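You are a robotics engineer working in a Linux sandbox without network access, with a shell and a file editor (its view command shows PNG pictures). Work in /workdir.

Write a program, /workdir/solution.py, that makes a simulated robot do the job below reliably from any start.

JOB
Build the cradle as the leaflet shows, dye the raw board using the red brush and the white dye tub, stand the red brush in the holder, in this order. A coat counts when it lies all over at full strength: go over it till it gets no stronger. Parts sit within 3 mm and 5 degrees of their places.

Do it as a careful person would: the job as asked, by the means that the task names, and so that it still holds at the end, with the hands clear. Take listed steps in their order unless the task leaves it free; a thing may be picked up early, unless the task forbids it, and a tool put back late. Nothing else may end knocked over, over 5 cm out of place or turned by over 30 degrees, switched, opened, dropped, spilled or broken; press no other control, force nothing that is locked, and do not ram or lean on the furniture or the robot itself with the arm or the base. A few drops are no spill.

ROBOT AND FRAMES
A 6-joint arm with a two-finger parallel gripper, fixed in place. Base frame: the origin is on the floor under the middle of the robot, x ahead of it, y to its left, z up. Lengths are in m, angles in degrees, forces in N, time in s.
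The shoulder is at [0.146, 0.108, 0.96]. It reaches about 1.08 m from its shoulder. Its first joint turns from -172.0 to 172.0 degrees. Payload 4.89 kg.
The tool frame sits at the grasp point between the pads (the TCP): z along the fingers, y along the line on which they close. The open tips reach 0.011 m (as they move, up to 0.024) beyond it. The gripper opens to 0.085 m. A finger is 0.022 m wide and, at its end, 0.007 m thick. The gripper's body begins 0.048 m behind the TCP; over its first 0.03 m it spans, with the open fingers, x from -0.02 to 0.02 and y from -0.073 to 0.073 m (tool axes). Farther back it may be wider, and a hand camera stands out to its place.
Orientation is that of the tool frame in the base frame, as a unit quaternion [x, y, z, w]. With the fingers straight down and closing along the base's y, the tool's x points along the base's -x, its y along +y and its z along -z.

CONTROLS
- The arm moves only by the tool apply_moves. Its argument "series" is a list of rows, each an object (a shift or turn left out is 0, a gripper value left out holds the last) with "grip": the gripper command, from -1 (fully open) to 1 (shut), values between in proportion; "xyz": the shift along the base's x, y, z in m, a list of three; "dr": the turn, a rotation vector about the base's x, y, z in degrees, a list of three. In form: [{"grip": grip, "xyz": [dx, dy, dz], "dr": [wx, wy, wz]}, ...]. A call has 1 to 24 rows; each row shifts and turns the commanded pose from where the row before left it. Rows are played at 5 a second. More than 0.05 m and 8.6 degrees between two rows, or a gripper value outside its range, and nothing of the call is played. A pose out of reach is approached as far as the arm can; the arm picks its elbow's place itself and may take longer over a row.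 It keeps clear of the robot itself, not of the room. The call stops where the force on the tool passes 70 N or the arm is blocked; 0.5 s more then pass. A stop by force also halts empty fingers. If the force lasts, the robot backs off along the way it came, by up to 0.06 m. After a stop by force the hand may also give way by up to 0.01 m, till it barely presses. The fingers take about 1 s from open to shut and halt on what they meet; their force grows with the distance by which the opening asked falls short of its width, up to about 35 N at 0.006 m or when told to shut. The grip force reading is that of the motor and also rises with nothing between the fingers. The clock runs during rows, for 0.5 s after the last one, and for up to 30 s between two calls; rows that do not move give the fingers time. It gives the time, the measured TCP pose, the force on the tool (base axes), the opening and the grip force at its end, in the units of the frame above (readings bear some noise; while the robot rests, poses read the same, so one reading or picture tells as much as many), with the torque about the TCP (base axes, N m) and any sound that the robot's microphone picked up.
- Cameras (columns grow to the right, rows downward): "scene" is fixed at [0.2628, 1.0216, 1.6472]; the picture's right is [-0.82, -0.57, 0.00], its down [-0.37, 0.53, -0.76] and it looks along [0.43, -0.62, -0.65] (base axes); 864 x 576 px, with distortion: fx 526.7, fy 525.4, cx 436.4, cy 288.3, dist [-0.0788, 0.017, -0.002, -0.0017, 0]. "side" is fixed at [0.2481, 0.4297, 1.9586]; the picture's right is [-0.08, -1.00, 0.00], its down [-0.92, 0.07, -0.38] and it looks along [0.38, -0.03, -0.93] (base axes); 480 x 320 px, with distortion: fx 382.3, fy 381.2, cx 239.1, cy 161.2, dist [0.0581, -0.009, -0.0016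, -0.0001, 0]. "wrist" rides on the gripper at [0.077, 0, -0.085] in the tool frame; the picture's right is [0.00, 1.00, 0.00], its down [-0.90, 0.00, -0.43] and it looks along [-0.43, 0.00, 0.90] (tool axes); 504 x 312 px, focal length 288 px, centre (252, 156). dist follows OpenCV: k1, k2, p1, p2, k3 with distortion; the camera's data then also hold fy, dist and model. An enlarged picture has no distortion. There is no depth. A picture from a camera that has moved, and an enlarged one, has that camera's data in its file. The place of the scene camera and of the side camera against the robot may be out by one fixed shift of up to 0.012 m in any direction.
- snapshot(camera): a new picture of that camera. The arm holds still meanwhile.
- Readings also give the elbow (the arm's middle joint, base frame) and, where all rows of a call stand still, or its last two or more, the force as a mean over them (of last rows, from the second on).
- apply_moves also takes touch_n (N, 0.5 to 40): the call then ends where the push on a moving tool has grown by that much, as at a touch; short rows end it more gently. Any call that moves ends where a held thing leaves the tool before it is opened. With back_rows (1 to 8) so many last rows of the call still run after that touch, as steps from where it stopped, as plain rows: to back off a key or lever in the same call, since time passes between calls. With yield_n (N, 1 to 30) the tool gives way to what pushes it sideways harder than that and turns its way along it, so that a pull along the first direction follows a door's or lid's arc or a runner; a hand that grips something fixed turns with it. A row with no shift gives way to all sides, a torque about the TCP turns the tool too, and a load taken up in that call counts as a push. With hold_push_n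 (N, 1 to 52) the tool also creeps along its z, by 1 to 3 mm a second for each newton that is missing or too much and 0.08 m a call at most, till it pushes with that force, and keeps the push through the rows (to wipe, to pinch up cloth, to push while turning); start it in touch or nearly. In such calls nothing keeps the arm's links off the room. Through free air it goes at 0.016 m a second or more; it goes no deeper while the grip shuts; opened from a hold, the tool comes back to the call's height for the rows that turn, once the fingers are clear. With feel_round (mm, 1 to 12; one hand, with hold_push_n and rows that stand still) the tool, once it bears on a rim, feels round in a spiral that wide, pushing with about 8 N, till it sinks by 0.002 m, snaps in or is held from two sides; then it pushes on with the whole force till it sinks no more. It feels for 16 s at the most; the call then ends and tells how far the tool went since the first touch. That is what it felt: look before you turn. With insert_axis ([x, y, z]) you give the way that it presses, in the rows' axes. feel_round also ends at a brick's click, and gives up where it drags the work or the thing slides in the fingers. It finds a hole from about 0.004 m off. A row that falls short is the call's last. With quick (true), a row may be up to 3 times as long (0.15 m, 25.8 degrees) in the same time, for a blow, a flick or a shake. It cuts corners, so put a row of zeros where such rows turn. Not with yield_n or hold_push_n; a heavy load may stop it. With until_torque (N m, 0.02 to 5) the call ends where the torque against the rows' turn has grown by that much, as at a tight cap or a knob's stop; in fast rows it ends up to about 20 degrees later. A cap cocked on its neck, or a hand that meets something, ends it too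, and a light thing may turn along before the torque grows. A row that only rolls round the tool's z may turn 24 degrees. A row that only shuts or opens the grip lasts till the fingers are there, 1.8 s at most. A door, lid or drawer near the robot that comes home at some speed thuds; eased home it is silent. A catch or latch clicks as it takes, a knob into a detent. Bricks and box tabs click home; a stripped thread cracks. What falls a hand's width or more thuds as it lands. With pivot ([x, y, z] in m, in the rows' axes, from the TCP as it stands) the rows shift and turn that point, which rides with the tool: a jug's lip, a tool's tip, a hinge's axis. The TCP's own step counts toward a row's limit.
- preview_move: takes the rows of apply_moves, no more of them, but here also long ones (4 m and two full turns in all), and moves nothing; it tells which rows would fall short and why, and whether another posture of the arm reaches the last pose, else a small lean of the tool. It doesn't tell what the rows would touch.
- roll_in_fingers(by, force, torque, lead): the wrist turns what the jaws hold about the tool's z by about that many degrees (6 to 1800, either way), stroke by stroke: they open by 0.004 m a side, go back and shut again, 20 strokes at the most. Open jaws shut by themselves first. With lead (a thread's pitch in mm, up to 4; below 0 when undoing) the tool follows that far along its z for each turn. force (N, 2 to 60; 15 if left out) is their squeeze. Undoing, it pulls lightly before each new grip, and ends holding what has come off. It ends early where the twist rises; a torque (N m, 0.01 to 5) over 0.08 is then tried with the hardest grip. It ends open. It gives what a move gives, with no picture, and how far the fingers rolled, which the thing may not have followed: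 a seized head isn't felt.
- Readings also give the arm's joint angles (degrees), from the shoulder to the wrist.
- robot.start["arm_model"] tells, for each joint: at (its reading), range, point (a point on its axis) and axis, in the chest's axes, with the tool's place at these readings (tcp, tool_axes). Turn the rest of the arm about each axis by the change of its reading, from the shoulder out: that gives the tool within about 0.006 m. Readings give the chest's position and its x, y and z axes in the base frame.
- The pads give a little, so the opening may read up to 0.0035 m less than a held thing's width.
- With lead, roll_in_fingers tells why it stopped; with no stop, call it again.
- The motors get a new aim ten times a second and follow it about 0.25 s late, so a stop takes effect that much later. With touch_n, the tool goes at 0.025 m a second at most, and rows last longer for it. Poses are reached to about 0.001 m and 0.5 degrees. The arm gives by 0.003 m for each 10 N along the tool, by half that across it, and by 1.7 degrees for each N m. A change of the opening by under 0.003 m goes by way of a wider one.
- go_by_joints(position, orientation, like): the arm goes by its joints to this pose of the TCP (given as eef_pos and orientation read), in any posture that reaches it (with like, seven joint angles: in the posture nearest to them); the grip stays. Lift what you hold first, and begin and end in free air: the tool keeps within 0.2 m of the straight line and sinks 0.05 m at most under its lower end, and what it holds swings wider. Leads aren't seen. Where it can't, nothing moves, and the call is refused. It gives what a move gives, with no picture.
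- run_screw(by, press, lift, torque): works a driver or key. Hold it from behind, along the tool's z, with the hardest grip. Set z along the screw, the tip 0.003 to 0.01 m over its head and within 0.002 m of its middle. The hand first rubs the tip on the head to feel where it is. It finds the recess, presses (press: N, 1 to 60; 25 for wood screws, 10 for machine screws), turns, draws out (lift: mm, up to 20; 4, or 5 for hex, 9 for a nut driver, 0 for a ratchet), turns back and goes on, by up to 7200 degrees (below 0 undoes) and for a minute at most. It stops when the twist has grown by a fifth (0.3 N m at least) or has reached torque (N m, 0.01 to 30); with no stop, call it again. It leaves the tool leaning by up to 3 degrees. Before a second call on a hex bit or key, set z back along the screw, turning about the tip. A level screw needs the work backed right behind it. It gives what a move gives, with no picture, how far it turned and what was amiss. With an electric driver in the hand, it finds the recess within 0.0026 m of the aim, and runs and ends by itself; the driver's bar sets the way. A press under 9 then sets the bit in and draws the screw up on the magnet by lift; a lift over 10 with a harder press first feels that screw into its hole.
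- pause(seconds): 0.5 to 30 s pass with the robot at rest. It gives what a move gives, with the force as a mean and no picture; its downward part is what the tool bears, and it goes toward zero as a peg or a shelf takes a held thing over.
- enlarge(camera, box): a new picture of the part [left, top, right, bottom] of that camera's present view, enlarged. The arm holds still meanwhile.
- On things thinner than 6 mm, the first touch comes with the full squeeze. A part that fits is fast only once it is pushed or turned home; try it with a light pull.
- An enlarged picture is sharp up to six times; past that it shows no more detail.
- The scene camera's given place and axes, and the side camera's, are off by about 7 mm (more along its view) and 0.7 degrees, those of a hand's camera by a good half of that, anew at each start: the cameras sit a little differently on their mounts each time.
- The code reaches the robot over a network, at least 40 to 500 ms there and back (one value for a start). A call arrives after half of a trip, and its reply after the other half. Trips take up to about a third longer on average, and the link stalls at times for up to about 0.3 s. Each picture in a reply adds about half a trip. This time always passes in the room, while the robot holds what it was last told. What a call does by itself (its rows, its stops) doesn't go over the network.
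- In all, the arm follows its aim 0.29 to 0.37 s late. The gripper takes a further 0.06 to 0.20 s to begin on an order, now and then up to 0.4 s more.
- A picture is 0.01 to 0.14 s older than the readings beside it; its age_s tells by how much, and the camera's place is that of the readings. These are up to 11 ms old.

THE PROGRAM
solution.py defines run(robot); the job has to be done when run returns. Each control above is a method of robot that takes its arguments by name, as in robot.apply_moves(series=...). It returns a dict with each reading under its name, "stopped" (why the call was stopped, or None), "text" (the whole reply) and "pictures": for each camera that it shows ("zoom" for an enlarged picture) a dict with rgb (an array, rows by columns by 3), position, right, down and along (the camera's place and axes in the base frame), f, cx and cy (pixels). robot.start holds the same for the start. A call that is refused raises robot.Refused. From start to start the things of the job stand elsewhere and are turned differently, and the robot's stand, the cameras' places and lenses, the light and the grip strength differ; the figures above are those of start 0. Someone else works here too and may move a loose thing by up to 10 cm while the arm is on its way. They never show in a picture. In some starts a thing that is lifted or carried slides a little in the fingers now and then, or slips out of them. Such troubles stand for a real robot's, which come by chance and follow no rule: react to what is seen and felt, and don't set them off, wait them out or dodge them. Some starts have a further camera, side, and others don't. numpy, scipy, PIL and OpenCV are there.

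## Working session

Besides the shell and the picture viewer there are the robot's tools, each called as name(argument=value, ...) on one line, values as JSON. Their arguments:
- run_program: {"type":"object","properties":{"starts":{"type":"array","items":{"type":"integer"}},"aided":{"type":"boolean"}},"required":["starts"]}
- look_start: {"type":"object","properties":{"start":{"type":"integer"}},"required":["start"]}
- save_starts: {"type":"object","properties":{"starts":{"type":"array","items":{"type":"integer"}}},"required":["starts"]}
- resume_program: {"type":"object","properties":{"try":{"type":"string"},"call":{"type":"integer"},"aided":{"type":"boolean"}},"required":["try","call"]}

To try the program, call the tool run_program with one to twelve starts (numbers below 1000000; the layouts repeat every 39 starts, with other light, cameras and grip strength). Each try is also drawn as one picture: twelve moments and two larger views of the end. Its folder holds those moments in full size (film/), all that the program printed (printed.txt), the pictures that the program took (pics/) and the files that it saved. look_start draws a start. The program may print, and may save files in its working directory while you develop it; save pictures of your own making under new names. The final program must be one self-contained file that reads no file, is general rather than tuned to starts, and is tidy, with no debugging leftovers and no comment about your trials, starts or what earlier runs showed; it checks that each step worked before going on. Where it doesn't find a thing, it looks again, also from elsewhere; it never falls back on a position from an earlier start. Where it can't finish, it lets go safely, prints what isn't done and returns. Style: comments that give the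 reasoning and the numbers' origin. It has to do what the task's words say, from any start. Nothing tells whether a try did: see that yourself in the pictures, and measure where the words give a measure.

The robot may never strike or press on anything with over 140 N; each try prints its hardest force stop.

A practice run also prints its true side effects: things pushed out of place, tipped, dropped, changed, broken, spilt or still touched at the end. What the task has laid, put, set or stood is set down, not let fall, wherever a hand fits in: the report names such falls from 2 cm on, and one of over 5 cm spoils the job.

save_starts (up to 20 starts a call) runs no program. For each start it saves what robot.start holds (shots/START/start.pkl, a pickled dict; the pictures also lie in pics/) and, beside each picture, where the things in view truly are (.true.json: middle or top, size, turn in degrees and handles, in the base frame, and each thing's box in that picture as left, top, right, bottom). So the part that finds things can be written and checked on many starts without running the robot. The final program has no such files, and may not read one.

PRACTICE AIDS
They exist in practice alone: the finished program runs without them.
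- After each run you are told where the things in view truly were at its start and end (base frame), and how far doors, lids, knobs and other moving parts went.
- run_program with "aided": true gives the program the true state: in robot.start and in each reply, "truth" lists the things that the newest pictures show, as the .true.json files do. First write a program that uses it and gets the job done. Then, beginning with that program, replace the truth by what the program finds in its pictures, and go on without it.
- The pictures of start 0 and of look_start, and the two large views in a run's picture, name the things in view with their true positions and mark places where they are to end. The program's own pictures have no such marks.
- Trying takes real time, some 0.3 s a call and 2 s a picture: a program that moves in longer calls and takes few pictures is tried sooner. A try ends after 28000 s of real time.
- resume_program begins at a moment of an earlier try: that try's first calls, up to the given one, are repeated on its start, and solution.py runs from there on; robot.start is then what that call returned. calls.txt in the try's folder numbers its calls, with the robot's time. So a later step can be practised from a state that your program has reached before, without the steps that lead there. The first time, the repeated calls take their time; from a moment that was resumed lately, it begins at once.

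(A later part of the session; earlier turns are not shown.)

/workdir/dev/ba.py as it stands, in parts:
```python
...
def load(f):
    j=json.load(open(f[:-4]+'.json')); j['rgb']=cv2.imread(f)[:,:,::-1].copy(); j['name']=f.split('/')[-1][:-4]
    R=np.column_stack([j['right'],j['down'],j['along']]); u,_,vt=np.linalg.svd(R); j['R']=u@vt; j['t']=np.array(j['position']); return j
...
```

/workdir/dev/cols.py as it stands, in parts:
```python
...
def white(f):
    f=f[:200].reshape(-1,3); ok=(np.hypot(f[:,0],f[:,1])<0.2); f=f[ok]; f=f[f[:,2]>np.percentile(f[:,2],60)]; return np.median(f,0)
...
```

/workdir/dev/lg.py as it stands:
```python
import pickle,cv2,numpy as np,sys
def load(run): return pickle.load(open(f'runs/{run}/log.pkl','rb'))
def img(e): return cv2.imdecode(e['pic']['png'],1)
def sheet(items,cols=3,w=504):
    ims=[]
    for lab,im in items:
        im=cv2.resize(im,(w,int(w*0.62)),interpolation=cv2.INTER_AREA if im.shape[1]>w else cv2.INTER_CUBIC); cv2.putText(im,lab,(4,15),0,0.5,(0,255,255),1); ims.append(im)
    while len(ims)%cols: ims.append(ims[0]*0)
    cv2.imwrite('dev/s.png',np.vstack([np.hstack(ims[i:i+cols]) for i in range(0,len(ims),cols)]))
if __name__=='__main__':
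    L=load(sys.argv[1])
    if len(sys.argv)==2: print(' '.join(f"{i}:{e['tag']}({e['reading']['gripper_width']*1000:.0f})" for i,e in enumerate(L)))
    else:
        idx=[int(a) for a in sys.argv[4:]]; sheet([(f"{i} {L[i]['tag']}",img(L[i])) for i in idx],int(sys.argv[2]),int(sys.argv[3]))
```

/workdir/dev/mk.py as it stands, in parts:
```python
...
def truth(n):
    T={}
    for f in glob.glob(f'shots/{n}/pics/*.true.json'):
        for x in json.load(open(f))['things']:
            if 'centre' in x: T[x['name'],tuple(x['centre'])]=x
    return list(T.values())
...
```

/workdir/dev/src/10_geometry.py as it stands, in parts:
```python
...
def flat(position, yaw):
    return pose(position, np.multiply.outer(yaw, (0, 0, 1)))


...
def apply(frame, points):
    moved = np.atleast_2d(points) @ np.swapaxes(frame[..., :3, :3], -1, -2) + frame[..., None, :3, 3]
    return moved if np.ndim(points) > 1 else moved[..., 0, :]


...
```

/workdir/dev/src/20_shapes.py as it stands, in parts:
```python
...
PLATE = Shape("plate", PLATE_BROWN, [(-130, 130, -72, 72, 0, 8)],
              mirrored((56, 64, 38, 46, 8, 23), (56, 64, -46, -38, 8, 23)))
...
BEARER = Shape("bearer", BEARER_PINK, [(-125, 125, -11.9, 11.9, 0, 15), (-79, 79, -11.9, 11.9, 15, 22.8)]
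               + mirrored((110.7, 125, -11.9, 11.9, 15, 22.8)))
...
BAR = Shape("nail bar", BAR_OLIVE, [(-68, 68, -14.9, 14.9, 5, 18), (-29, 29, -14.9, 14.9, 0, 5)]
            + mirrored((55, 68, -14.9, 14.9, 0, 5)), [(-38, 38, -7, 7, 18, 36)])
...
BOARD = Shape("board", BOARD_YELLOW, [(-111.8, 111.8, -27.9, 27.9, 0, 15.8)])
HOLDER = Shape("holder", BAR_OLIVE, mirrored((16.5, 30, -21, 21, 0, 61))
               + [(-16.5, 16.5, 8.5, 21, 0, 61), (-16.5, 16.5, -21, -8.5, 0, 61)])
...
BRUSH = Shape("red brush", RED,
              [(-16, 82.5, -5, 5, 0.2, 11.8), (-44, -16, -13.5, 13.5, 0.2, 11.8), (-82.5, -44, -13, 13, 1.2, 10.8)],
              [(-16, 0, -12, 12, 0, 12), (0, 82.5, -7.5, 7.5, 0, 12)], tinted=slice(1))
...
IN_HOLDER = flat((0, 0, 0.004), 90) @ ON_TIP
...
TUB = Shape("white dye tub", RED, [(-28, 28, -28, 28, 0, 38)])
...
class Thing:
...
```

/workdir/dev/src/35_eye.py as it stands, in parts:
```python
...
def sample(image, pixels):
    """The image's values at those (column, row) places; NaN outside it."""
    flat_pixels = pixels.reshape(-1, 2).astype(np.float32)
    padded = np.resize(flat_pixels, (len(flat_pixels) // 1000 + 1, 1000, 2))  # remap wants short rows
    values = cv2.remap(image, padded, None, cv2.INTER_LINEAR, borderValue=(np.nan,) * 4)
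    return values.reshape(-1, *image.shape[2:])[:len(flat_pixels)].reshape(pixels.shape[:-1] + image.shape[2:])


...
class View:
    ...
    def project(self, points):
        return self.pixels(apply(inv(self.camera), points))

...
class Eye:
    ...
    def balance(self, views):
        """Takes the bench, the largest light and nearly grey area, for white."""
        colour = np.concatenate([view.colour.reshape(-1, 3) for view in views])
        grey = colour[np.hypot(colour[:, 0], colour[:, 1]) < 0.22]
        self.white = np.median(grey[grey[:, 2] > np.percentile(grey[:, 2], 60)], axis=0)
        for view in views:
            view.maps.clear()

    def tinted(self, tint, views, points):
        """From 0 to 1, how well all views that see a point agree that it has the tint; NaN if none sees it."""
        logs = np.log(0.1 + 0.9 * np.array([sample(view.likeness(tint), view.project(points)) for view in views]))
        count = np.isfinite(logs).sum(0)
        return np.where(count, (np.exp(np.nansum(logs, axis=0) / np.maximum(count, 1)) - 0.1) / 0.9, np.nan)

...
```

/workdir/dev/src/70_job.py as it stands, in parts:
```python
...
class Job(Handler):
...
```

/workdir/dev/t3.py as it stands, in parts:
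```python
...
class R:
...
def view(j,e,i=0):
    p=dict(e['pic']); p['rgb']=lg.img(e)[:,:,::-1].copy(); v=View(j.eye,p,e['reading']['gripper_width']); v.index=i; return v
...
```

run_program(starts=[78,79,80,81,83,86,87,88,91,92,95,97], aided=true)

```text
start 78: the program ran to its end; ended at 753 s after 424 calls; force stops 0; side effects: none; picture: runs/032_start78/film.png
truly, at the start (base frame, m): notched bearer middle [0.573, 0.597, 0.812], turned 92.0 degrees; short nail bar middle [0.613, 0.009, 0.818], turned 0.0 degrees; notched bearer middle [0.67, 0.578, 0.812], turned -86.0 degrees; short nail bar middle [0.667, 0.042, 0.818], turned 1.0 degrees; raw board middle [0.615, 0.274, 0.808], turned -95.0 degrees; red brush middle [0.778, -0.015, 0.886], turned -90.0 degrees; white dye tub middle [0.777, 0.097, 0.828], turned -91.0 degrees; holder top [0.778, -0.015, 0.804], turned -90.0 degrees
truly, at the end (base frame, m): notched bearer middle [0.797, 0.29, 0.821], turned 90.0 degrees; short nail bar middle [0.754, 0.386, 0.838], turned -90.0 degrees; notched bearer middle [0.713, 0.29, 0.821], turned -90.0 degrees; short nail bar middle [0.755, 0.195, 0.838], turned -90.0 degrees; raw board middle [0.755, 0.291, 0.864], turned -90.0 degrees; red brush middle [0.778, -0.015, 0.886], turned -90.0 degrees; white dye tub middle [0.777, 0.097, 0.828], turned -91.0 degrees; holder top [0.778, -0.015, 0.804], turned -90.0 degrees
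2  0.6 -0.5]
   hold #49 q0.90 moved [-0.7  0.2 -0.1] [ 0.  -0.  -0.1] red brush err [-0.3  0.3 -0.4]
   paint F [-0.5, -0.0, 1.5, 3.4, 3.1, 3.0, 2.6, 1.8, 2.9, 3.7, 3.2, 2.6, 3.0, 2.9, 2.9, -0.4]
   hold #50 q0.90 moved [-0.2 -0.1  0.1] [-0.  -0.1  0.1] red brush err [-0.   0.5 -0.2]
   sight #50/1 q0.89 board err [ 0.2  0.9 -0.2] yaw 0.1
   coat #50 [32, 33, 34, 32, 33, 31, 29, 30, 34, 36, 38, 36, 36, 35, 34, 32]
   hold #51 q0.87 moved [ 0.1 -0.1  0.4] [ 0.  -0.   0.1] red brush err [0.4 0.7 0.2]
   pressed left 0.2 off [-0.3  0.4] F [ 0.58 -0.15  3.89]
   seat True left 0.2 F [ 0.58 -0.15  3.89]
   sight #54/3 q0.76 red brush err [ 0.5  1.2 -0.8]
   sight #56/2 q0.88 board err [-0.3  0.5 -0.2] yaw 0.1
Done: cradle built, board dyed, brush in its holder.
cpu 25 clock 753.4 pictures 57

start 79: the program ran to its end; ended at 1114 s after 521 calls; force stops 0; side effects: none; picture: runs/032_start79/film.png
truly, at the start (base frame, m): notched bearer middle [0.602, 0.503, 0.812], turned -93.0 degrees; short nail bar middle [0.603, -0.07, 0.818], turned 1.0 degrees; notched bearer middle [0.659, 0.484, 0.812], turned -88.0 degrees; short nail bar middle [0.672, -0.036, 0.818], turned 7.0 degrees; raw board middle [0.61, 0.189, 0.808], turned -90.0 degrees; red brush middle [0.778, -0.115, 0.886], turned -90.0 degrees; white dye tub middle [0.777, -0.025, 0.828], turned -75.0 degrees; holder top [0.778, -0.115, 0.804], turned -90.0 degrees
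truly, at the end (base frame, m): notched bearer middle [0.797, 0.19, 0.821], turned -90.0 degrees; short nail bar middle [0.755, 0.286, 0.838], turned -90.0 degrees; notched bearer middle [0.713, 0.19, 0.821], turned -90.0 degrees; short nail bar middle [0.755, 0.095, 0.838], turned -90.0 degrees; raw board middle [0.755, 0.19, 0.864], turned -90.0 degrees; red brush middle [0.779, -0.114, 0.886], turned -90.0 degrees; white dye tub middle [0.778, -0.027, 0.828], turned -74.0 degrees; holder top [0.778, -0.115, 0.804], turned -90.0 degrees
4 moved [-0.9 -0.8  0.2] [-0.  -0.   0.2] red brush err [ 2.6 -0.3 -2.4] tilt 1/3
   paint F [-0.4, 1.1, 5.0, 2.9, 2.6, 2.9, 2.9, 3.4, 3.1, 2.7, 3.1, 3.3, 1.6, 3.0, 3.4, -0.1]
   hold #74 q0.93 moved [ 1.1  1.  -0. ] [ 0.   0.  -0.7] red brush err [ 2.5  0.6 -1.1] tilt 1/2
   sight #74/1 q0.86 board err [ 0.9 -0.2  0.1] yaw 0.2
   coat #74 [28, 30, 30, 28, 29, 28, 27, 28, 30, 34, 35, 34, 33, 32, 30, 30]
   hold #75 q0.96 moved [ 0.  -0.1  0. ] [-0.   0.   0.3] red brush err [ 2.8  0.3 -1.3] tilt 1/3
   pressed left -0.8 off [-0.2 -0.1] F [ 0.13 -1.07  6.07]
   seat True left -0.8 F [ 0.13 -1.07  6.07]
   sight #78/3 q0.74 red brush err [ 1.1 -0.1 -1.3]
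   sight #80/2 q0.93 board err [1.4 0.4 0.1] yaw 0.2
Done: cradle built, board dyed, brush in its holder.
cpu 48 clock 1113.4 pictures 81

start 80: the program ran to its end; ended at 959 s after 605 calls; force stops 0; side effects: none; picture: runs/032_start80/film.png
truly, at the start (base frame, m): notched bearer middle [0.71, 0.55, 0.812], turned -89.0 degrees; short nail bar middle [0.705, -0.006, 0.818], turned 163.0 degrees; notched bearer middle [0.768, 0.525, 0.812], turned -85.0 degrees; short nail bar middle [0.789, -0.176, 0.818], turned 107.0 degrees; raw board middle [0.708, 0.244, 0.808], turned -88.0 degrees; red brush middle [0.878, -0.065, 0.886], turned -90.0 degrees; white dye tub middle [0.841, 0.027, 0.828], turned 40.0 degrees; holder top [0.878, -0.065, 0.804], turned -90.0 degrees
truly, at the end (base frame, m): notched bearer middle [0.897, 0.24, 0.821], turned -90.0 degrees; short nail bar middle [0.855, 0.145, 0.838], turned -90.0 degrees; notched bearer middle [0.813, 0.24, 0.821], turned 90.0 degrees; short nail bar middle [0.856, 0.335, 0.838], turned -90.0 degrees; raw board middle [0.854, 0.239, 0.864], turned -90.0 degrees; red brush middle [0.878, -0.062, 0.887], turned -90.0 degrees; white dye tub middle [0.843, 0.027, 0.828], turned 39.0 degrees; holder top [0.878, -0.065, 0.804], turned -90.0 degrees
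hold #63 q0.91 moved [-0.4  0.   0.6] [-0.   0.1 -0. ] red brush err [-0.7  0.1 -0.4]
   paint F [-0.1, -0.2, 1.8, 2.9, 2.7, 3.0, 2.3, 2.5, 2.5, 2.1, 2.4, 3.1, 3.0, 2.9, 2.8, -0.0]
   hold #64 q0.91 moved [-0.1  0.2 -0.7] [ 0.  -0.1  0. ] red brush err [-0.5 -0.2 -0.4]
   sight #64/1 q0.85 board err [-0.9 -0.1  0.6] yaw -0.3
   coat #64 [31, 33, 34, 31, 32, 31, 28, 30, 33, 37, 37, 36, 36, 35, 33, 32]
   hold #65 q0.89 moved [ 0.2 -0.3  0.5] [ 0.  -0.   0.2] red brush err [-1.  -0.6 -0.1]
   pressed left -0.7 off [-0.1  0.6] F [-1.03  0.72  4.12]
   seat True left -0.7 F [-1.03  0.72  4.12]
   sight #68/3 q0.74 red brush err [-0.4  0.1 -2.2] tilt 2/2
   sight #70/2 q0.92 board err [-0.8 -0.   0.6] yaw -0.3
Done: cradle built, board dyed, brush in its holder.
cpu 38 clock 958.5 pictures 71

start 81: the program ran to its end; ended at 31 s after 15 calls; force stops 0; side effects: none; picture: runs/032_start81/film.png
truly, at the start (base frame, m): notched bearer middle [0.593, 0.53, 0.812], turned -96.0 degrees; short nail bar middle [0.619, -0.135, 0.818], turned -6.0 degrees; notched bearer middle [0.664, 0.59, 0.812], turned 87.0 degrees; short nail bar middle [0.706, -0.164, 0.818], turned 172.0 degrees; raw board middle [0.631, 0.241, 0.808], turned -92.0 degrees; red brush middle [0.778, -0.065, 0.886], turned -90.0 degrees; white dye tub middle [0.699, 0.027, 0.828], turned 144.0 degrees
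truly, at the end (base frame, m): notched bearer middle [0.593, 0.53, 0.812], turned -96.0 degrees; short nail bar middle [0.619, -0.135, 0.818], turned -6.0 degrees; notched bearer middle [0.664, 0.59, 0.812], turned 87.0 degrees; short nail bar middle [0.706, -0.164, 0.818], turned 172.0 degrees; raw board middle [0.631, 0.241, 0.808], turned -92.0 degrees; red brush middle [0.778, -0.065, 0.886], turned -90.0 degrees; white dye tub middle [0.699, 0.027, 0.828], turned 144.0 degrees
Not done: stopped early: did not find the plate
cpu 2 clock 31.2 pictures 7

start 83: the program ran to its end; ended at 976 s after 457 calls; force stops 0; side effects: none; picture: runs/032_start83/film.png
truly, at the start (base frame, m): notched bearer middle [0.699, 0.462, 0.812], turned -95.0 degrees; short nail bar middle [0.731, -0.079, 0.818], turned 178.0 degrees; notched bearer middle [0.759, 0.496, 0.812], turned 94.0 degrees; short nail bar middle [0.812, -0.266, 0.818], turned 70.0 degrees; raw board middle [0.723, 0.136, 0.808], turned -97.0 degrees; red brush middle [0.878, -0.165, 0.886], turned -90.0 degrees; white dye tub middle [0.866, -0.069, 0.828], turned 91.0 degrees; holder top [0.878, -0.165, 0.804], turned -90.0 degrees
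truly, at the end (base frame, m): notched bearer middle [0.897, 0.14, 0.821], turned -90.0 degrees; short nail bar middle [0.856, 0.235, 0.838], turned -90.0 degrees; notched bearer middle [0.813, 0.14, 0.821], turned 90.0 degrees; short nail bar middle [0.855, 0.045, 0.838], turned -90.0 degrees; raw board middle [0.856, 0.14, 0.864], turned -90.0 degrees; red brush middle [0.877, -0.165, 0.886], turned -90.0 degrees; white dye tub middle [0.866, -0.069, 0.828], turned 91.0 degrees; holder top [0.878, -0.165, 0.804], turned -90.0 degrees
tub err [ 0.9  1.4 -0. ]
   hold #55 q0.92 moved [-0.1 -0.  -0. ] [-0.  0. -0.] red brush err [0.3 1.1 0.1]
   paint F [-0.0, -0.3, 2.3, 3.0, 3.9, 2.6, 3.0, 2.2, 2.8, 3.2, 3.1, 2.2, 2.6, 3.4, 3.1, -0.4]
   hold #56 q0.93 moved [0.4 0.1 0.2] [-0.   0.1 -0.1] red brush err [ 0.4  1.5 -0.2]
   sight #56/1 q0.87 board err [0.4 0.9 0.3] yaw 0.0
   coat #56 [31, 31, 34, 31, 32, 31, 30, 29, 34, 36, 37, 36, 36, 35, 34, 32]
   hold #57 q0.91 moved [-0.1  0.2 -0.4] [-0.  -0.  -0.3] red brush err [ 0.2  0.6 -0.4]
   pressed left 0.0 off [-0.4 -0.2] F [-0.33 -0.12  5.28]
   seat True left 0.0 F [-0.33 -0.12  5.28]
   sight #60/3 q0.77 red brush err [ 1.4  1.4 -1.1]
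   sight #62/2 q0.89 board err [0.2 0.7 0.3] yaw 0.0
Done: cradle built, board dyed, brush in its holder.
cpu 32 clock 975.6 pictures 63

start 86: the program ran to its end; ended at 876 s after 510 calls; force stops 0; side effects: none; picture: runs/032_start86/film.png
truly, at the start (base frame, m): notched bearer middle [0.647, 0.383, 0.812], turned -92.0 degrees; short nail bar middle [0.694, -0.258, 0.818], turned 6.0 degrees; notched bearer middle [0.709, 0.481, 0.812], turned -95.0 degrees; short nail bar middle [0.682, -0.099, 0.818], turned 17.0 degrees; raw board middle [0.67, 0.124, 0.808], turned 93.0 degrees; red brush middle [0.828, -0.165, 0.886], turned -90.0 degrees; white dye tub middle [0.835, -0.065, 0.828], turned 82.0 degrees; holder top [0.828, -0.165, 0.804], turned -90.0 degrees
truly, at the end (base frame, m): notched bearer middle [0.763, 0.14, 0.821], turned -90.0 degrees; short nail bar middle [0.805, 0.235, 0.838], turned -90.0 degrees; notched bearer middle [0.847, 0.139, 0.821], turned -90.0 degrees; short nail bar middle [0.804, 0.044, 0.838], turned -90.0 degrees; raw board middle [0.804, 0.14, 0.864], turned 90.0 degrees; red brush middle [0.828, -0.165, 0.886], turned -89.0 degrees; white dye tub middle [0.835, -0.065, 0.828], turned 82.0 degrees; holder top [0.828, -0.165, 0.804], turned -90.0 degrees
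 q0.90 moved [-0.8  0.4 -0.1] [ 0.   0.1 -0.3] red brush err [ 1.5 -1.7 -2.1] tilt 0/1
   paint F [-0.2, 0.7, 3.3, 2.8, 2.5, 3.7, 2.8, 3.3, 2.0, 1.7, 3.0, 3.1, 3.6, 3.1, 2.2, -0.4]
   hold #56 q0.90 moved [-0.6  0.2  0. ] [ 0.   0.  -0.1] red brush err [ 1.2 -1.6 -2.8]
   sight #56/1 q0.90 board err [ 0.1 -1.3 -0.4] yaw -0.1
   coat #56 [30, 33, 34, 32, 35, 34, 31, 30, 32, 30, 31, 31, 33, 32, 31, 31]
   hold #57 q0.87 moved [-2.1 -0.7 -0.2] [-0.  -0.   0.5] red brush err [ 0.5 -1.8 -0.5] tilt 0/1
   pressed left -0.3 off [-0.4  0.1] F [-1.1  -0.38  4.31]
   seat True left -0.3 F [-1.1  -0.38  4.31]
   sight #60/3 q0.72 red brush err [ 0.1 -0.9 -1.3]
   sight #62/2 q0.91 board err [ 0.2 -1.  -0.4] yaw -0.2
Done: cradle built, board dyed, brush in its holder.
cpu 32 clock 875.7 pictures 63

start 87: the program ran to its end; ended at 709 s after 405 calls; force stops 0; side effects: none; picture: runs/032_start87/film.png
truly, at the start (base frame, m): notched bearer middle [0.66, 0.572, 0.812], turned -91.0 degrees; short nail bar middle [0.653, -0.024, 0.818], turned 177.0 degrees; notched bearer middle [0.709, 0.555, 0.812], turned -89.0 degrees; short nail bar middle [0.731, 0.024, 0.818], turned -14.0 degrees; raw board middle [0.646, 0.216, 0.808], turned -90.0 degrees; red brush middle [0.828, -0.065, 0.886], turned -90.0 degrees; white dye tub middle [0.841, 0.051, 0.828], turned -77.0 degrees; holder top [0.828, -0.065, 0.804], turned -90.0 degrees
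truly, at the end (base frame, m): notched bearer middle [0.847, 0.24, 0.821], turned -90.0 degrees; short nail bar middle [0.805, 0.336, 0.838], turned -90.0 degrees; notched bearer middle [0.763, 0.24, 0.821], turned -90.0 degrees; short nail bar middle [0.806, 0.145, 0.838], turned -90.0 degrees; raw board middle [0.805, 0.24, 0.864], turned -90.0 degrees; red brush middle [0.827, -0.064, 0.886], turned -89.0 degrees; white dye tub middle [0.841, 0.051, 0.828], turned -77.0 degrees; holder top [0.828, -0.065, 0.804], turned -90.0 degrees
q0.88 moved [-0.8  0.6 -0.2] [-0.  -0.  -0.2] red brush err [ 0.9  0.5 -2.6] tilt 0/1
   paint F [-0.4, -0.3, 1.6, 2.9, 2.0, 3.6, 3.9, 3.4, 2.7, 2.5, 2.5, 3.9, 3.7, 3.4, 2.8, -0.2]
   hold #50 q0.90 moved [-0.   0.   0.1] [-0.  -0.   0.2] red brush err [ 1.1 -0.  -1.9]
   sight #50/1 q0.80 board err [-0.9  0.4  0. ] yaw -0.2
   coat #50 [31, 32, 34, 34, 35, 36, 34, 31, 28, 27, 29, 31, 30, 32, 30, 29]
   hold #51 q0.84 moved [ 0.4 -0.3 -0.2] [-0.  -0.1  0.3] red brush err [ 0.4  0.2 -1.9] tilt 0/1
   pressed left -1.8 off [-0.2  0.7] F [-0.72 -0.6   3.14]
   seat True left -1.8 F [-0.72 -0.6   3.14]
   sight #54/3 q0.73 red brush err [-0.6 -0.3 -0.9]
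   sight #56/2 q0.81 board err [-0.7  0.5  0. ] yaw -0.1
Done: cradle built, board dyed, brush in its holder.
cpu 27 clock 708.9 pictures 57

start 88: the program ran to its end; ended at 849 s after 426 calls; force stops 0; side effects: none; picture: runs/032_start88/film.png
truly, at the start (base frame, m): notched bearer middle [0.693, 0.364, 0.812], turned -96.0 degrees; short nail bar middle [0.733, -0.15, 0.818], turned -5.0 degrees; notched bearer middle [0.757, 0.459, 0.812], turned -86.0 degrees; short nail bar middle [0.794, -0.286, 0.818], turned 176.0 degrees; raw board middle [0.729, 0.104, 0.808], turned -91.0 degrees; red brush middle [0.878, -0.165, 0.886], turned -90.0 degrees; white dye tub middle [0.881, -0.058, 0.828], turned -77.0 degrees; holder top [0.878, -0.165, 0.804], turned -90.0 degrees
truly, at the end (base frame, m): notched bearer middle [0.897, 0.139, 0.821], turned -90.0 degrees; short nail bar middle [0.855, 0.235, 0.838], turned -90.0 degrees; notched bearer middle [0.813, 0.14, 0.821], turned -90.0 degrees; short nail bar middle [0.855, 0.044, 0.838], turned -90.0 degrees; raw board middle [0.855, 0.14, 0.864], turned -90.0 degrees; red brush middle [0.878, -0.161, 0.886], turned -90.0 degrees; white dye tub middle [0.881, -0.058, 0.828], turned -77.0 degrees; holder top [0.878, -0.165, 0.804], turned -90.0 degrees
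[-0.4  0.9 -0.6]
   hold #55 q0.91 moved [-0.7  0.3 -0.5] [ 0.  -0.  -0.3] red brush err [-0.5  0.8 -0.8]
   paint F [-0.0, 1.0, 2.4, 3.0, 2.5, 2.6, 2.4, 2.7, 3.6, 3.3, 2.2, 1.6, 2.6, 2.5, 3.8, -0.3]
   hold #56 q0.90 moved [-0.2  0.3  0.3] [ 0.  -0.1 -0.1] red brush err [ 0.1  1.3 -0.2]
   sight #56/1 q0.90 board err [ 0.2  0.5 -0.3] yaw 0.0
   coat #56 [32, 33, 35, 33, 33, 31, 28, 29, 34, 36, 38, 37, 36, 35, 34, 32]
   hold #57 q0.90 moved [0.3 0.  0.1] [0. 0. 0.] red brush err [-0.6  1.6 -0.8]
   pressed left 0.1 off [ 0.1 -0.2] F [0.05 0.14 3.66]
   seat True left 0.1 F [0.05 0.14 3.66]
   sight #60/3 q0.61 red brush err [-0.4  0.4 -1.5] tilt 3/3
   sight #62/2 q0.88 board err [-0.3  0.3 -0.3] yaw 0.0
Done: cradle built, board dyed, brush in its holder.
cpu 32 clock 848.9 pictures 63

start 91: the program ran to its end; ended at 941 s after 466 calls; force stops 0; side effects: none; picture: runs/032_start91/film.png
truly, at the start (base frame, m): notched bearer middle [0.694, 0.437, 0.812], turned -90.0 degrees; short nail bar middle [0.738, -0.044, 0.818], turned 23.0 degrees; notched bearer middle [0.745, 0.465, 0.812], turned -88.0 degrees; short nail bar middle [0.852, -0.069, 0.818], turned -4.0 degrees; raw board middle [0.72, 0.169, 0.808], turned 80.0 degrees; red brush middle [0.878, -0.165, 0.886], turned -90.0 degrees; white dye tub middle [0.785, -0.279, 0.828], turned 81.0 degrees; holder top [0.878, -0.165, 0.804], turned -90.0 degrees
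truly, at the end (base frame, m): notched bearer middle [0.897, 0.14, 0.821], turned -90.0 degrees; short nail bar middle [0.856, 0.235, 0.838], turned -90.0 degrees; notched bearer middle [0.813, 0.14, 0.821], turned -90.0 degrees; short nail bar middle [0.855, 0.045, 0.838], turned -90.0 degrees; raw board middle [0.855, 0.139, 0.864], turned 90.0 degrees; red brush middle [0.878, -0.165, 0.886], turned -90.0 degrees; white dye tub middle [0.785, -0.279, 0.828], turned 81.0 degrees; holder top [0.878, -0.165, 0.804], turned -90.0 degrees
ub err [0.4 0.2 0.2]
   hold #50 q0.91 moved [ 0.2 -0.2  0.6] [-0.   0.2  0.1] red brush err [0.3 0.5 0.1]
   paint F [-0.4, 0.0, 3.0, 3.6, 3.2, 2.7, 2.1, 3.3, 3.0, 3.7, 2.3, 2.5, 2.9, 2.8, 2.9, -0.5]
   hold #51 q0.93 moved [-2.2  0.1  0. ] [ 0.  -0.2 -0.3] red brush err [0.7 0.3 0.6]
   sight #51/1 q0.85 board err [1.  0.7 0.5] yaw -0.0
   coat #51 [33, 33, 34, 35, 34, 34, 32, 34, 32, 34, 36, 36, 34, 37, 36, 34]
   hold #52 q0.89 moved [-2.6 -0.4  0.4] [-0.   0.2  0.1] red brush err [-0.1  0.3  0.9]
   pressed left 0.2 off [-0.2  0.3] F [-0.59  0.1   3.26]
   seat True left 0.2 F [-0.59  0.1   3.26]
   sight #55/3 q0.78 red brush err [ 1.5  0.2 -1. ]
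   sight #57/2 q0.91 board err [1.1 0.7 0.5] yaw -0.0
Done: cradle built, board dyed, brush in its holder.
cpu 27 clock 941.1 pictures 58

start 92: the program ran to its end; ended at 802 s after 457 calls; force stops 0; side effects: none; picture: runs/032_start92/film.png
truly, at the start (base frame, m): notched bearer middle [0.7, 0.588, 0.812], turned 85.0 degrees; short nail bar middle [0.767, -0.106, 0.818], turned -153.0 degrees; notched bearer middle [0.76, 0.592, 0.812], turned -92.0 degrees; short nail bar middle [0.731, 0.104, 0.818], turned 17.0 degrees; raw board middle [0.724, 0.311, 0.808], turned -85.0 degrees; red brush middle [0.878, -0.015, 0.886], turned -90.0 degrees; white dye tub middle [0.844, 0.099, 0.828], turned -178.0 degrees; holder top [0.878, -0.015, 0.804], turned -90.0 degrees
truly, at the end (base frame, m): notched bearer middle [0.897, 0.29, 0.821], turned 90.0 degrees; short nail bar middle [0.854, 0.385, 0.838], turned -90.0 degrees; notched bearer middle [0.813, 0.29, 0.821], turned -90.0 degrees; short nail bar middle [0.856, 0.195, 0.838], turned -90.0 degrees; raw board middle [0.855, 0.291, 0.864], turned -90.0 degrees; red brush middle [0.88, -0.015, 0.886], turned -90.0 degrees; white dye tub middle [0.844, 0.099, 0.828], turned -178.0 degrees; holder top [0.878, -0.015, 0.804], turned -90.0 degrees
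4 q0.89 moved [-1.   1.5  0. ] [ 0.  -0.1 -1.4] red brush err [ 4.3 -1.1 -2. ] tilt 2/2
   paint F [-0.4, -0.4, 1.5, 3.1, 3.2, 2.4, 3.6, 2.2, 3.6, 3.4, 2.9, 2.0, 3.3, 2.3, 3.2, -0.0]
   hold #55 q0.88 moved [ 0.   0.1 -0.2] [-0.  -0.   0.1] red brush err [ 3.5 -0.8 -2.2] tilt 0/1
   sight #55/1 q0.80 board err [ 0.6 -0.9  0.2] yaw -0.3
   coat #55 [32, 33, 35, 33, 34, 32, 31, 30, 35, 38, 39, 38, 38, 37, 35, 34]
   hold #56 q0.88 moved [ 0.7 -1.4  0.3] [0.  0.  1.7] red brush err [ 2.4 -1.  -2.1] tilt 1/1
   pressed left -1.3 off [0.3 0. ] F [0.09 1.11 3.32]
   seat True left -1.3 F [0.09 1.11 3.32]
   sight #59/3 q0.67 red brush err [ 0.8 -0.9 -1.5]
   sight #61/2 q0.86 board err [ 0.8 -1.   0.2] yaw -0.2
Done: cradle built, board dyed, brush in its holder.
cpu 26 clock 802.4 pictures 62

start 95: the program ran to its end; ended at 839 s after 419 calls; force stops 0; side effects: none; picture: runs/032_start95/film.png
truly, at the start (base frame, m): notched bearer middle [0.646, 0.591, 0.812], turned 95.0 degrees; short nail bar middle [0.697, 0.069, 0.818], turned -160.0 degrees; notched bearer middle [0.725, 0.608, 0.812], turned -89.0 degrees; short nail bar middle [0.795, -0.097, 0.818], turned -72.0 degrees; raw board middle [0.67, 0.3, 0.808], turned -102.0 degrees; red brush middle [0.828, -0.015, 0.886], turned -90.0 degrees; white dye tub middle [0.835, 0.084, 0.828], turned 12.0 degrees; holder top [0.828, -0.015, 0.804], turned -90.0 degrees
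truly, at the end (base frame, m): notched bearer middle [0.847, 0.29, 0.821], turned 90.0 degrees; short nail bar middle [0.806, 0.194, 0.838], turned -90.0 degrees; notched bearer middle [0.763, 0.29, 0.821], turned -90.0 degrees; short nail bar middle [0.806, 0.385, 0.838], turned -90.0 degrees; raw board middle [0.806, 0.29, 0.864], turned -90.0 degrees; red brush middle [0.829, -0.015, 0.886], turned -90.0 degrees; white dye tub middle [0.835, 0.084, 0.828], turned 12.0 degrees; holder top [0.828, -0.015, 0.804], turned -90.0 degrees

   hold #49 q0.90 moved [-0.6  0.5 -0.1] [ 0.   0.  -0.5] red brush err [ 0.  -0.7 -0.3] tilt 1/1
   paint F [-0.3, -0.0, 2.1, 3.0, 3.1, 2.5, 1.6, 3.0, 4.1, 2.6, 2.4, 3.3, 2.9, 2.8, 3.4, -0.2]
   hold #50 q0.89 moved [-0.2  0.3  0.2] [ 0.  -0.1 -0. ] red brush err [-0.1 -0.1 -0.2]
   sight #50/1 q0.89 board err [-1.  -0.6  0.9] yaw 0.0
   coat #50 [32, 34, 35, 36, 35, 38, 36, 34, 29, 29, 32, 33, 33, 34, 34, 33]
   hold #51 q0.85 moved [ 0.6 -0.5 -0.1] [0.  0.1 0.5] red brush err [-0.8 -0.3 -0.3]
   pressed left -0.3 off [ 0.1 -0.1] F [-0.1   0.    3.73]
   seat True left -0.3 F [-0.1   0.    3.73]
   sight #54/3 q0.72 red brush err [-0.6 -0.7 -0.6]
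   sight #56/2 q0.82 board err [-0.6 -0.8  0.9] yaw -0.1
Done: cradle built, board dyed, brush in its holder.
cpu 26 clock 838.4 pictures 57

start 97: the program ran to its end; ended at 763 s after 404 calls; force stops 0; side effects: none; picture: runs/032_start97/film.png
truly, at the start (base frame, m): notched bearer middle [0.749, 0.517, 0.812], turned -85.0 degrees; short nail bar middle [0.756, -0.009, 0.818], turned -31.0 degrees; notched bearer middle [0.813, 0.526, 0.812], turned -93.0 degrees; short nail bar middle [0.842, -0.016, 0.818], turned -3.0 degrees; raw board middle [0.764, 0.249, 0.808], turned -87.0 degrees; red brush middle [0.928, -0.065, 0.886], turned -90.0 degrees; white dye tub middle [0.942, 0.038, 0.828], turned -6.0 degrees; holder top [0.928, -0.065, 0.804], turned -90.0 degrees
truly, at the end (base frame, m): notched bearer middle [0.947, 0.24, 0.821], turned -90.0 degrees; short nail bar middle [0.906, 0.335, 0.838], turned -90.0 degrees; notched bearer middle [0.863, 0.24, 0.821], turned -90.0 degrees; short nail bar middle [0.905, 0.145, 0.838], turned -90.0 degrees; raw board middle [0.905, 0.241, 0.864], turned -90.0 degrees; red brush middle [0.93, -0.065, 0.886], turned -90.0 degrees; white dye tub middle [0.942, 0.038, 0.828], turned -6.0 degrees; holder top [0.928, -0.065, 0.804], turned -90.0 degrees
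.96 moved [-0.3 -0.3  0. ] [ 0.  -0.   0.2] red brush err [ 1.2 -0.1 -0.6] tilt 0/1
   paint F [-0.2, 0.7, 2.5, 3.2, 2.5, 1.8, 3.2, 2.3, 3.0, 3.1, 3.3, 1.9, 2.8, 2.5, 2.5, 0.1]
   hold #50 q0.95 moved [-0.  -0.  -0.3] [-0.  -0.1 -0.1] red brush err [ 1.1  0.2 -0.7] tilt 0/1
   sight #50/1 q0.89 board err [1.2 0.  0.3] yaw 0.2
   coat #50 [30, 30, 32, 30, 31, 30, 28, 28, 32, 34, 36, 35, 35, 34, 33, 31]
   hold #51 q0.95 moved [-0.   0.3  0.2] [-0.   0.1 -0.2] red brush err [ 1.3  0.4 -0.8] tilt 0/2
   pressed left -0.7 off [ 0.1 -0.1] F [-0.16  0.81  3.65]
   seat True left -0.7 F [-0.16  0.81  3.65]
   sight #54/3 q0.72 red brush err [ 0.6  0.5 -1.6]
   sight #56/2 q0.87 board err [ 0.9 -0.1  0.3] yaw 0.2
Done: cradle built, board dyed, brush in its holder.
cpu 25 clock 762.6 pictures 57
```

```bash
cd /workdir; grep -c Setback runs/032*/printed.txt | tr '\n' ' '; grep -h Setback runs/032*/printed.txt | cut -c1-90| sort | uniq -c; python3 dev/lg.py 032_start81 4 400 0 1 2 3 4 5 6
```

```text
runs/032_start78/printed.txt:0 runs/032_start79/printed.txt:4 runs/032_start80/printed.txt:2 runs/032_start81/printed.txt:0 runs/032_start83/printed.txt:1 runs/032_start86/printed.txt:1 runs/032_start87/printed.txt:0 runs/032_start88/printed.txt:1 runs/032_start91/printed.txt:0 runs/032_start92/printed.txt:0 runs/032_start95/printed.txt:0 runs/032_start97/printed.txt:0       6 Setback: it slipped out of the fingers
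      1 Setback: the bearer is not where it was
      1 Setback: the bearer would not go into its place
      1 Setback: the nail bar lies otherwise than was planned for
```

View /workdir/dev/s.png

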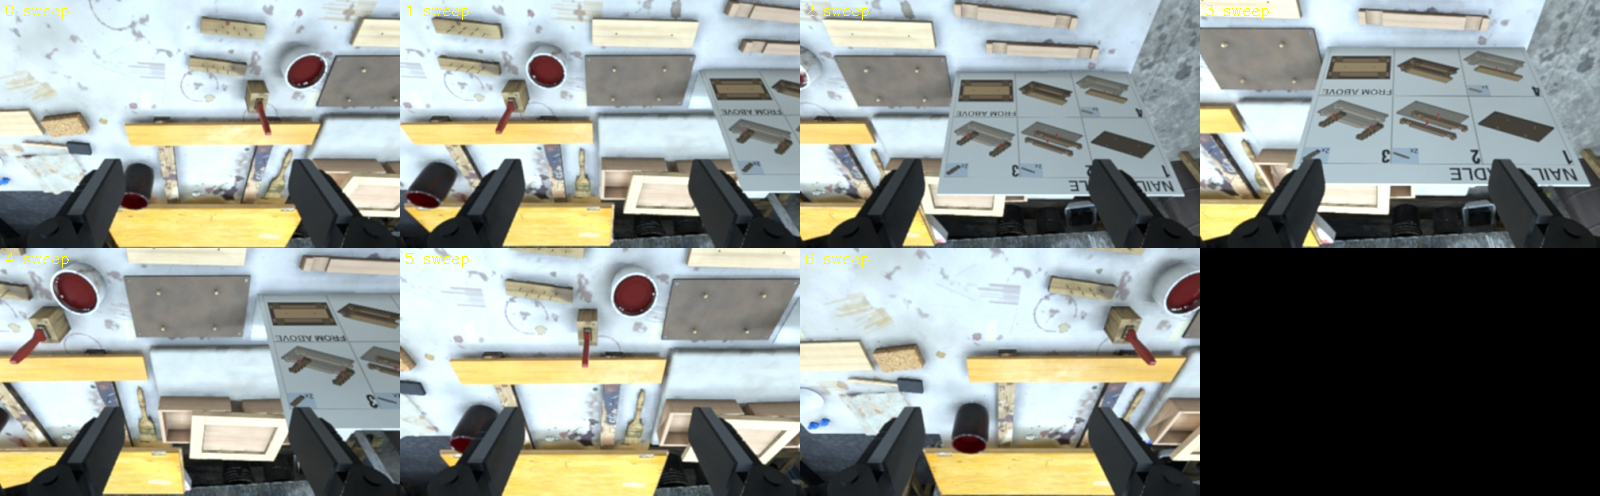

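```bash
cd /workdir; cat > dev/t26.py <<'EOF'
# tints of things in the first sweep of all logs
import sys,glob,os; sys.path[:0]=['.','dev']
from t3 import *
from mk import truth
def first(run):
    c=f'dev/cache/{run}.pkl'
    if not os.path.exists(c):
        L=lg.load(run); pickle.dump([e for e in L[:12] if e.get('tag') in('sweep','survey')],open(c,'wb'))
    return pickle.load(open(c,'rb'))
os.makedirs('dev/cache',exist_ok=True)
def all_runs():
    seen={}
    for p in sorted(glob.glob('runs/*/log.pkl')):
        r=p.split('/')[1]
        if int(r[:3])>=12: seen[int(r.split('start')[1])]=r
    return [seen[k] for k in sorted(seen)]
def true_things(n):
    T=truth(n%39); h=[x for x in T if 'red brush' in x['name']][0]['centre']; O=flat((h[0]-0.0228,h[1]+0.305,0.8),90)
    out=[Thing(PLATE,O),Thing(HOLDER,flat((h[0],h[1],0.8),0)),Thing(BRUSH,flat((h[0],h[1],0.8),0)@IN_HOLDER)]
    for x in T:
        for k,sh,dy in (('bearer',BEARER,0),('bar',BAR,90),('raw board',BOARD,0),('tub',TUB,0)):
            if x['name'].endswith(k): out.append(Thing(sh,flat((*x['centre'][:2],0.8),x['yaw']+dy)))
    return out
def fresh(run):
    L=first(run); n=int(run.split('start')[1]); j=Job(R(n if n%39<25 else 0)); j.eye.given_mount=L[0]['mount']; return j,L,n
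if __name__=='__main__':
  for run in all_runs():
    try: j,L,n=fresh(run)
    except Exception as e: continue
    V=[view(j,e) for e in L[:3]]; j.eye.balance(V); s=f'{n:3d} w {(j.eye.white[:2]*100).round().astype(int)} {np.exp(j.eye.white[2]):.0f}'
    for sh in (PLATE,BOARD,BEARER,BAR):
        t=[t for t in true_things(n) if t.shape is sh][0]
        P=apply(t.frame,[(x*sh.size[0]/2,y*sh.size[1]/2,sh.size[2]) for x in np.linspace(-.55,.55,15) for y in np.linspace(-.5,.5,5)])
        c=np.concatenate([sample(v.colour,v.project(P)) for v in V])-j.eye.white; c=c[np.isfinite(c[:,0])]
        m=np.median(c,axis=0); s+=f' | {np.degrees(np.arctan2(m[1],m[0])):.0f} {np.hypot(*m[:2]):.2f} {m[2]:.1f} L{np.nanmean(j.eye.tinted(sh.tint,V,P))*10:.0f}'
    print(s)
EOF
python3 dev/t26.py 2>&1 | sed 's/0\././g'
```

```text
  0 w [9 8] 149 | 45 .18 -.6 L9 | 61 .24 -.0 L10 | 50 .22 -.1 L9 | 62 .33 -.5 L10
  1 w [5 5] 190 | 43 .17 -.6 L10 | 60 .22 .0 L10 | 49 .21 -.1 L9 | 62 .31 -.5 L9
  2 w [1 2] 194 | 43 .16 -.6 L9 | 63 .21 .0 L10 | 46 .19 -.1 L7 | 64 .31 -.4 L9
  3 w [4 4] 169 | 44 .17 -.6 L10 | 61 .22 .0 L10 | 51 .22 -.2 L8 | 60 .32 -.5 L9
  4 w [3 5] 191 | 43 .17 -.6 L10 | 62 .21 -.0 L10 | 47 .20 -.1 L8 | 64 .31 -.4 L10
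  5 w [6 4] 174 | 43 .17 -.6 L10 | 61 .22 .0 L10 | 48 .20 -.1 L9 | 64 .31 -.4 L10
  6 w [1 0] 162 | 43 .16 -.6 L9 | 60 .22 -.0 L10 | 46 .19 -.1 L8 | 63 .30 -.4 L10
  7 w [5 4] 185 | 44 .17 -.6 L10 | 61 .22 .0 L10 | 48 .21 -.1 L9 | 64 .31 -.4 L10
  8 w [9 9] 169 | 44 .18 -.6 L9 | 62 .22 -.0 L10 | 50 .21 -.2 L8 | 63 .32 -.4 L10
  9 w [3 2] 191 | 43 .16 -.6 L9 | 60 .22 -.0 L10 | 47 .19 -.1 L7 | 63 .31 -.4 L10
 10 w [7 7] 165 | 44 .17 -.6 L10 | 60 .22 .0 L10 | 48 .21 -.1 L9 | 62 .32 -.4 L10
 11 w [6 4] 185 | 43 .17 -.6 L10 | 60 .22 -.0 L10 | 49 .21 -.2 L10 | 63 .31 -.4 L10
 12 w [5 4] 180 | 43 .17 -.6 L10 | 61 .22 .0 L10 | 48 .21 -.1 L10 | 63 .31 -.4 L9
 13 w [4 3] 194 | 43 .17 -.5 L10 | 61 .21 .0 L10 | 47 .20 -.1 L9 | 64 .30 -.4 L10
 14 w [2 0] 219 | 41 .16 -.6 L9 | 66 .20 -.1 L6 | 46 .20 -.2 L8 | 63 .29 -.3 L10
 15 w [7 6] 175 | 44 .17 -.6 L9 | 61 .22 .0 L10 | 48 .21 -.1 L10 | 61 .32 -.4 L10
 16 w [5 3] 176 | 43 .17 -.6 L9 | 60 .21 .0 L10 | 46 .19 -.0 L7 | 63 .31 -.3 L9
 17 w [-1  0] 187 | 43 .16 -.6 L9 | 62 .21 -.0 L10 | 46 .20 -.1 L8 | 64 .30 -.4 L10
 18 w [-2 -5] 182 | 42 .15 -.6 L9 | 60 .21 .0 L10 | 46 .19 -.1 L6 | 62 .30 -.4 L10
 19 w [7 5] 177 | 43 .17 -.6 L9 | 60 .22 .0 L10 | 48 .20 -.1 L7 | 64 .31 -.4 L9
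 20 w [4 3] 186 | 44 .16 -.6 L9 | 60 .22 -.0 L10 | 47 .20 -.1 L8 | 63 .31 -.4 L10
 21 w [8 6] 191 | 43 .17 -.6 L10 | 61 .23 .0 L10 | 51 .22 -.1 L8 | 62 .32 -.4 L10
 22 w [0 0] 179 | 43 .16 -.6 L10 | 60 .21 .0 L10 | 47 .20 -.1 L9 | 65 .30 -.4 L10
 23 w [11  8] 191 | 43 .17 -.6 L9 | 61 .22 -.0 L10 | 48 .20 -.1 L9 | 64 .31 -.4 L10
 24 w [7 7] 197 | 44 .17 -.6 L10 | 61 .21 .0 L10 | 49 .20 -.1 L6 | 66 .30 -.3 L8
 43 w [8 3] 176 | 42 .16 -.6 L10 | 60 .22 .0 L10 | 48 .21 -.1 L9 | 62 .31 -.4 L9
 45 w [2 1] 202 | 42 .17 -.6 L10 | 62 .21 -.0 L10 | 47 .20 -.1 L8 | 64 .30 -.4 L10
 46 w [6 6] 176 | 44 .17 -.6 L9 | 61 .22 -.0 L10 | 48 .21 -.1 L10 | 63 .31 -.3 L9
 50 w [11  9] 185 | 44 .18 -.6 L10 | 64 .22 -.0 L10 | 48 .20 -.1 L9 | 65 .31 -.5 L10
 51 w [5 6] 198 | 43 .16 -.6 L10 | 61 .21 .0 L10 | 47 .20 -.1 L8 | 63 .31 -.4 L10
 54 w [7 7] 89 | 44 .20 -.6 L9 | 65 .22 -.0 L10 | 48 .21 -.1 L10 | 64 .34 -.4 L10
 55 w [6 3] 164 | 42 .16 -.6 L9 | 60 .21 .0 L9 | 47 .17 -.1 L4 | 61 .26 -.3 L6
 57 w [2 2] 194 | 43 .17 -.6 L9 | 62 .21 -.0 L10 | 46 .20 -.1 L8 | 64 .30 -.4 L10
 60 w [8 3] 173 | 43 .17 -.7 L10 | 60 .22 -.1 L10 | 50 .20 -.2 L6 | 64 .30 -.4 L8
 62 w [6 8] 193 | 44 .18 -.6 L9 | 64 .21 -.0 L10 | 48 .20 -.1 L7 | 65 .31 -.4 L10
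 63 w [10  8] 187 | 44 .17 -.6 L10 | 62 .21 .0 L10 | 47 .20 -.1 L9 | 64 .31 -.4 L9
 78 w [2 4] 192 | 44 .17 -.7 L10 | 60 .22 -.1 L10 | 49 .19 -.2 L5 | 65 .30 -.4 L7
 79 w [1 1] 197 | 43 .16 -.6 L10 | 61 .21 -.0 L10 | 46 .20 -.1 L8 | 64 .30 -.4 L10
 80 w [ 6 -3] 183 | 42 .16 -.6 L9 | 60 .22 -.0 L10 | 46 .20 -.1 L7 | 62 .30 -.4 L9
 81 w [-8 -2] 243 | 31 .12 -.6 L2 | 56 .17 -.0 L3 | 38 .15 -.2 L0 | 63 .25 -.4 L8
 83 w [3 1] 175 | 42 .16 -.6 L9 | 60 .22 .0 L10 | 47 .20 -.1 L9 | 63 .31 -.4 L10
 86 w [7 5] 205 | 43 .17 -.6 L10 | 64 .21 -.0 L8 | 47 .20 -.1 L9 | 64 .31 -.4 L9
 87 w [0 0] 229 | 42 .16 -.6 L10 | 63 .20 -.0 L6 | 46 .19 -.1 L5 | 64 .29 -.4 L7
 88 w [ 8 10] 171 | 45 .18 -.6 L9 | 61 .23 .0 L10 | 49 .21 -.1 L10 | 63 .32 -.4 L10
 91 w [6 7] 148 | 44 .17 -.6 L10 | 61 .22 .0 L10 | 49 .21 -.1 L9 | 62 .32 -.4 L9
 92 w [7 8] 172 | 45 .18 -.6 L10 | 61 .22 -.0 L10 | 50 .21 -.1 L9 | 65 .32 -.4 L10
 95 w [8 3] 172 | 43 .17 -.6 L10 | 61 .23 .0 L10 | 50 .21 -.1 L9 | 60 .31 -.4 L8
 97 w [4 3] 199 | 44 .16 -.6 L9 | 61 .21 .0 L10 | 47 .20 -.1 L7 | 64 .30 -.4 L10
```

save_starts(starts=[117,118,119,120,121,122,123,124,125,126,127,128,129,130,131,132,133,134,135,81])

```text
shots/117: start.pkl, pics/000_scene.true.json, pics/000_wrist.true.json, pics/000_side.true.json
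shots/118: start.pkl, pics/000_scene.true.json, pics/000_wrist.true.json, pics/000_side.true.json
shots/119: start.pkl, pics/000_scene.true.json, pics/000_wrist.true.json, pics/000_side.true.json
shots/120: start.pkl, pics/000_scene.true.json, pics/000_wrist.true.json, pics/000_side.true.json
shots/121: start.pkl, pics/000_scene.true.json, pics/000_wrist.true.json, pics/000_side.true.json
shots/122: start.pkl, pics/000_scene.true.json, pics/000_wrist.true.json, pics/000_side.true.json
shots/123: start.pkl, pics/000_scene.true.json, pics/000_wrist.true.json, pics/000_side.true.json
shots/124: start.pkl, pics/000_scene.true.json, pics/000_wrist.true.json, pics/000_side.true.json
shots/125: start.pkl, pics/000_scene.true.json, pics/000_wrist.true.json, pics/000_side.true.json
shots/126: start.pkl, pics/000_scene.true.json, pics/000_wrist.true.json, pics/000_side.true.json
shots/127: start.pkl, pics/000_scene.true.json, pics/000_wrist.true.json, pics/000_side.true.json
shots/128: start.pkl, pics/000_scene.true.json, pics/000_wrist.true.json, pics/000_side.true.json
shots/129: start.pkl, pics/000_scene.true.json, pics/000_wrist.true.json, pics/000_side.true.json
shots/130: start.pkl, pics/000_scene.true.json, pics/000_wrist.true.json, pics/000_side.true.json
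shots/131: start.pkl, pics/000_scene.true.json, pics/000_wrist.true.json, pics/000_side.true.json
shots/132: start.pkl, pics/000_scene.true.json, pics/000_wrist.true.json, pics/000_side.true.json
shots/133: start.pkl, pics/000_scene.true.json, pics/000_wrist.true.json, pics/000_side.true.json
shots/134: start.pkl, pics/000_scene.true.json, pics/000_wrist.true.json, pics/000_side.true.json
shots/135: start.pkl, pics/000_scene.true.json, pics/000_wrist.true.json, pics/000_side.true.json
shots/81: start.pkl, pics/000_scene.true.json, pics/000_wrist.true.json, pics/000_side.true.json
```

```bash
cd /workdir; ls shots/117/pics; cat shots/117/pics/000_wrist.json | head -c 600
```

```text
000_scene.json
000_scene.png
000_scene.true.json
000_side.json
000_side.png
000_side.true.json
000_wrist.json
000_wrist.png
000_wrist.true.json
{"position": [0.3589, 0.0485, 1.3619], "right": [-0.0004, 1.0, -0.0006], "down": [0.9026, 0.0006, 0.4305], "along": [0.4305, -0.0004, -0.9026], "f": 287.8, "cx": 252.0, "cy": 156.0, "age_s": 0.047}
```

save_starts(starts=[156,157,158,159,160,161,162,163,164,165,166,167,168,169,170,175,176,177,178,179])

```text
shots/156: start.pkl, pics/000_scene.true.json, pics/000_wrist.true.json, pics/000_side.true.json
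shots/157: start.pkl, pics/000_scene.true.json, pics/000_wrist.true.json, pics/000_side.true.json
shots/158: start.pkl, pics/000_scene.true.json, pics/000_wrist.true.json, pics/000_side.true.json
shots/159: start.pkl, pics/000_scene.true.json, pics/000_wrist.true.json, pics/000_side.true.json
shots/160: start.pkl, pics/000_scene.true.json, pics/000_wrist.true.json, pics/000_side.true.json
shots/161: start.pkl, pics/000_scene.true.json, pics/000_wrist.true.json, pics/000_side.true.json
shots/162: start.pkl, pics/000_scene.true.json, pics/000_wrist.true.json, pics/000_side.true.json
shots/163: start.pkl, pics/000_scene.true.json, pics/000_wrist.true.json, pics/000_side.true.json
shots/164: start.pkl, pics/000_scene.true.json, pics/000_wrist.true.json, pics/000_side.true.json
shots/165: start.pkl, pics/000_scene.true.json, pics/000_wrist.true.json, pics/000_side.true.json
shots/166: start.pkl, pics/000_scene.true.json, pics/000_wrist.true.json, pics/000_side.true.json
shots/167: start.pkl, pics/000_scene.true.json, pics/000_wrist.true.json, pics/000_side.true.json
shots/168: start.pkl, pics/000_scene.true.json, pics/000_wrist.true.json, pics/000_side.true.json
shots/169: start.pkl, pics/000_scene.true.json, pics/000_wrist.true.json, pics/000_side.true.json
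shots/170: start.pkl, pics/000_scene.true.json, pics/000_wrist.true.json, pics/000_side.true.json
shots/175: start.pkl, pics/000_scene.true.json, pics/000_wrist.true.json, pics/000_side.true.json
shots/176: start.pkl, pics/000_scene.true.json, pics/000_wrist.true.json, pics/000_side.true.json
shots/177: start.pkl, pics/000_scene.true.json, pics/000_wrist.true.json, pics/000_side.true.json
shots/178: start.pkl, pics/000_scene.true.json, pics/000_wrist.true.json, pics/000_side.true.json
shots/179: start.pkl, pics/000_scene.true.json, pics/000_wrist.true.json, pics/000_side.true.json
```

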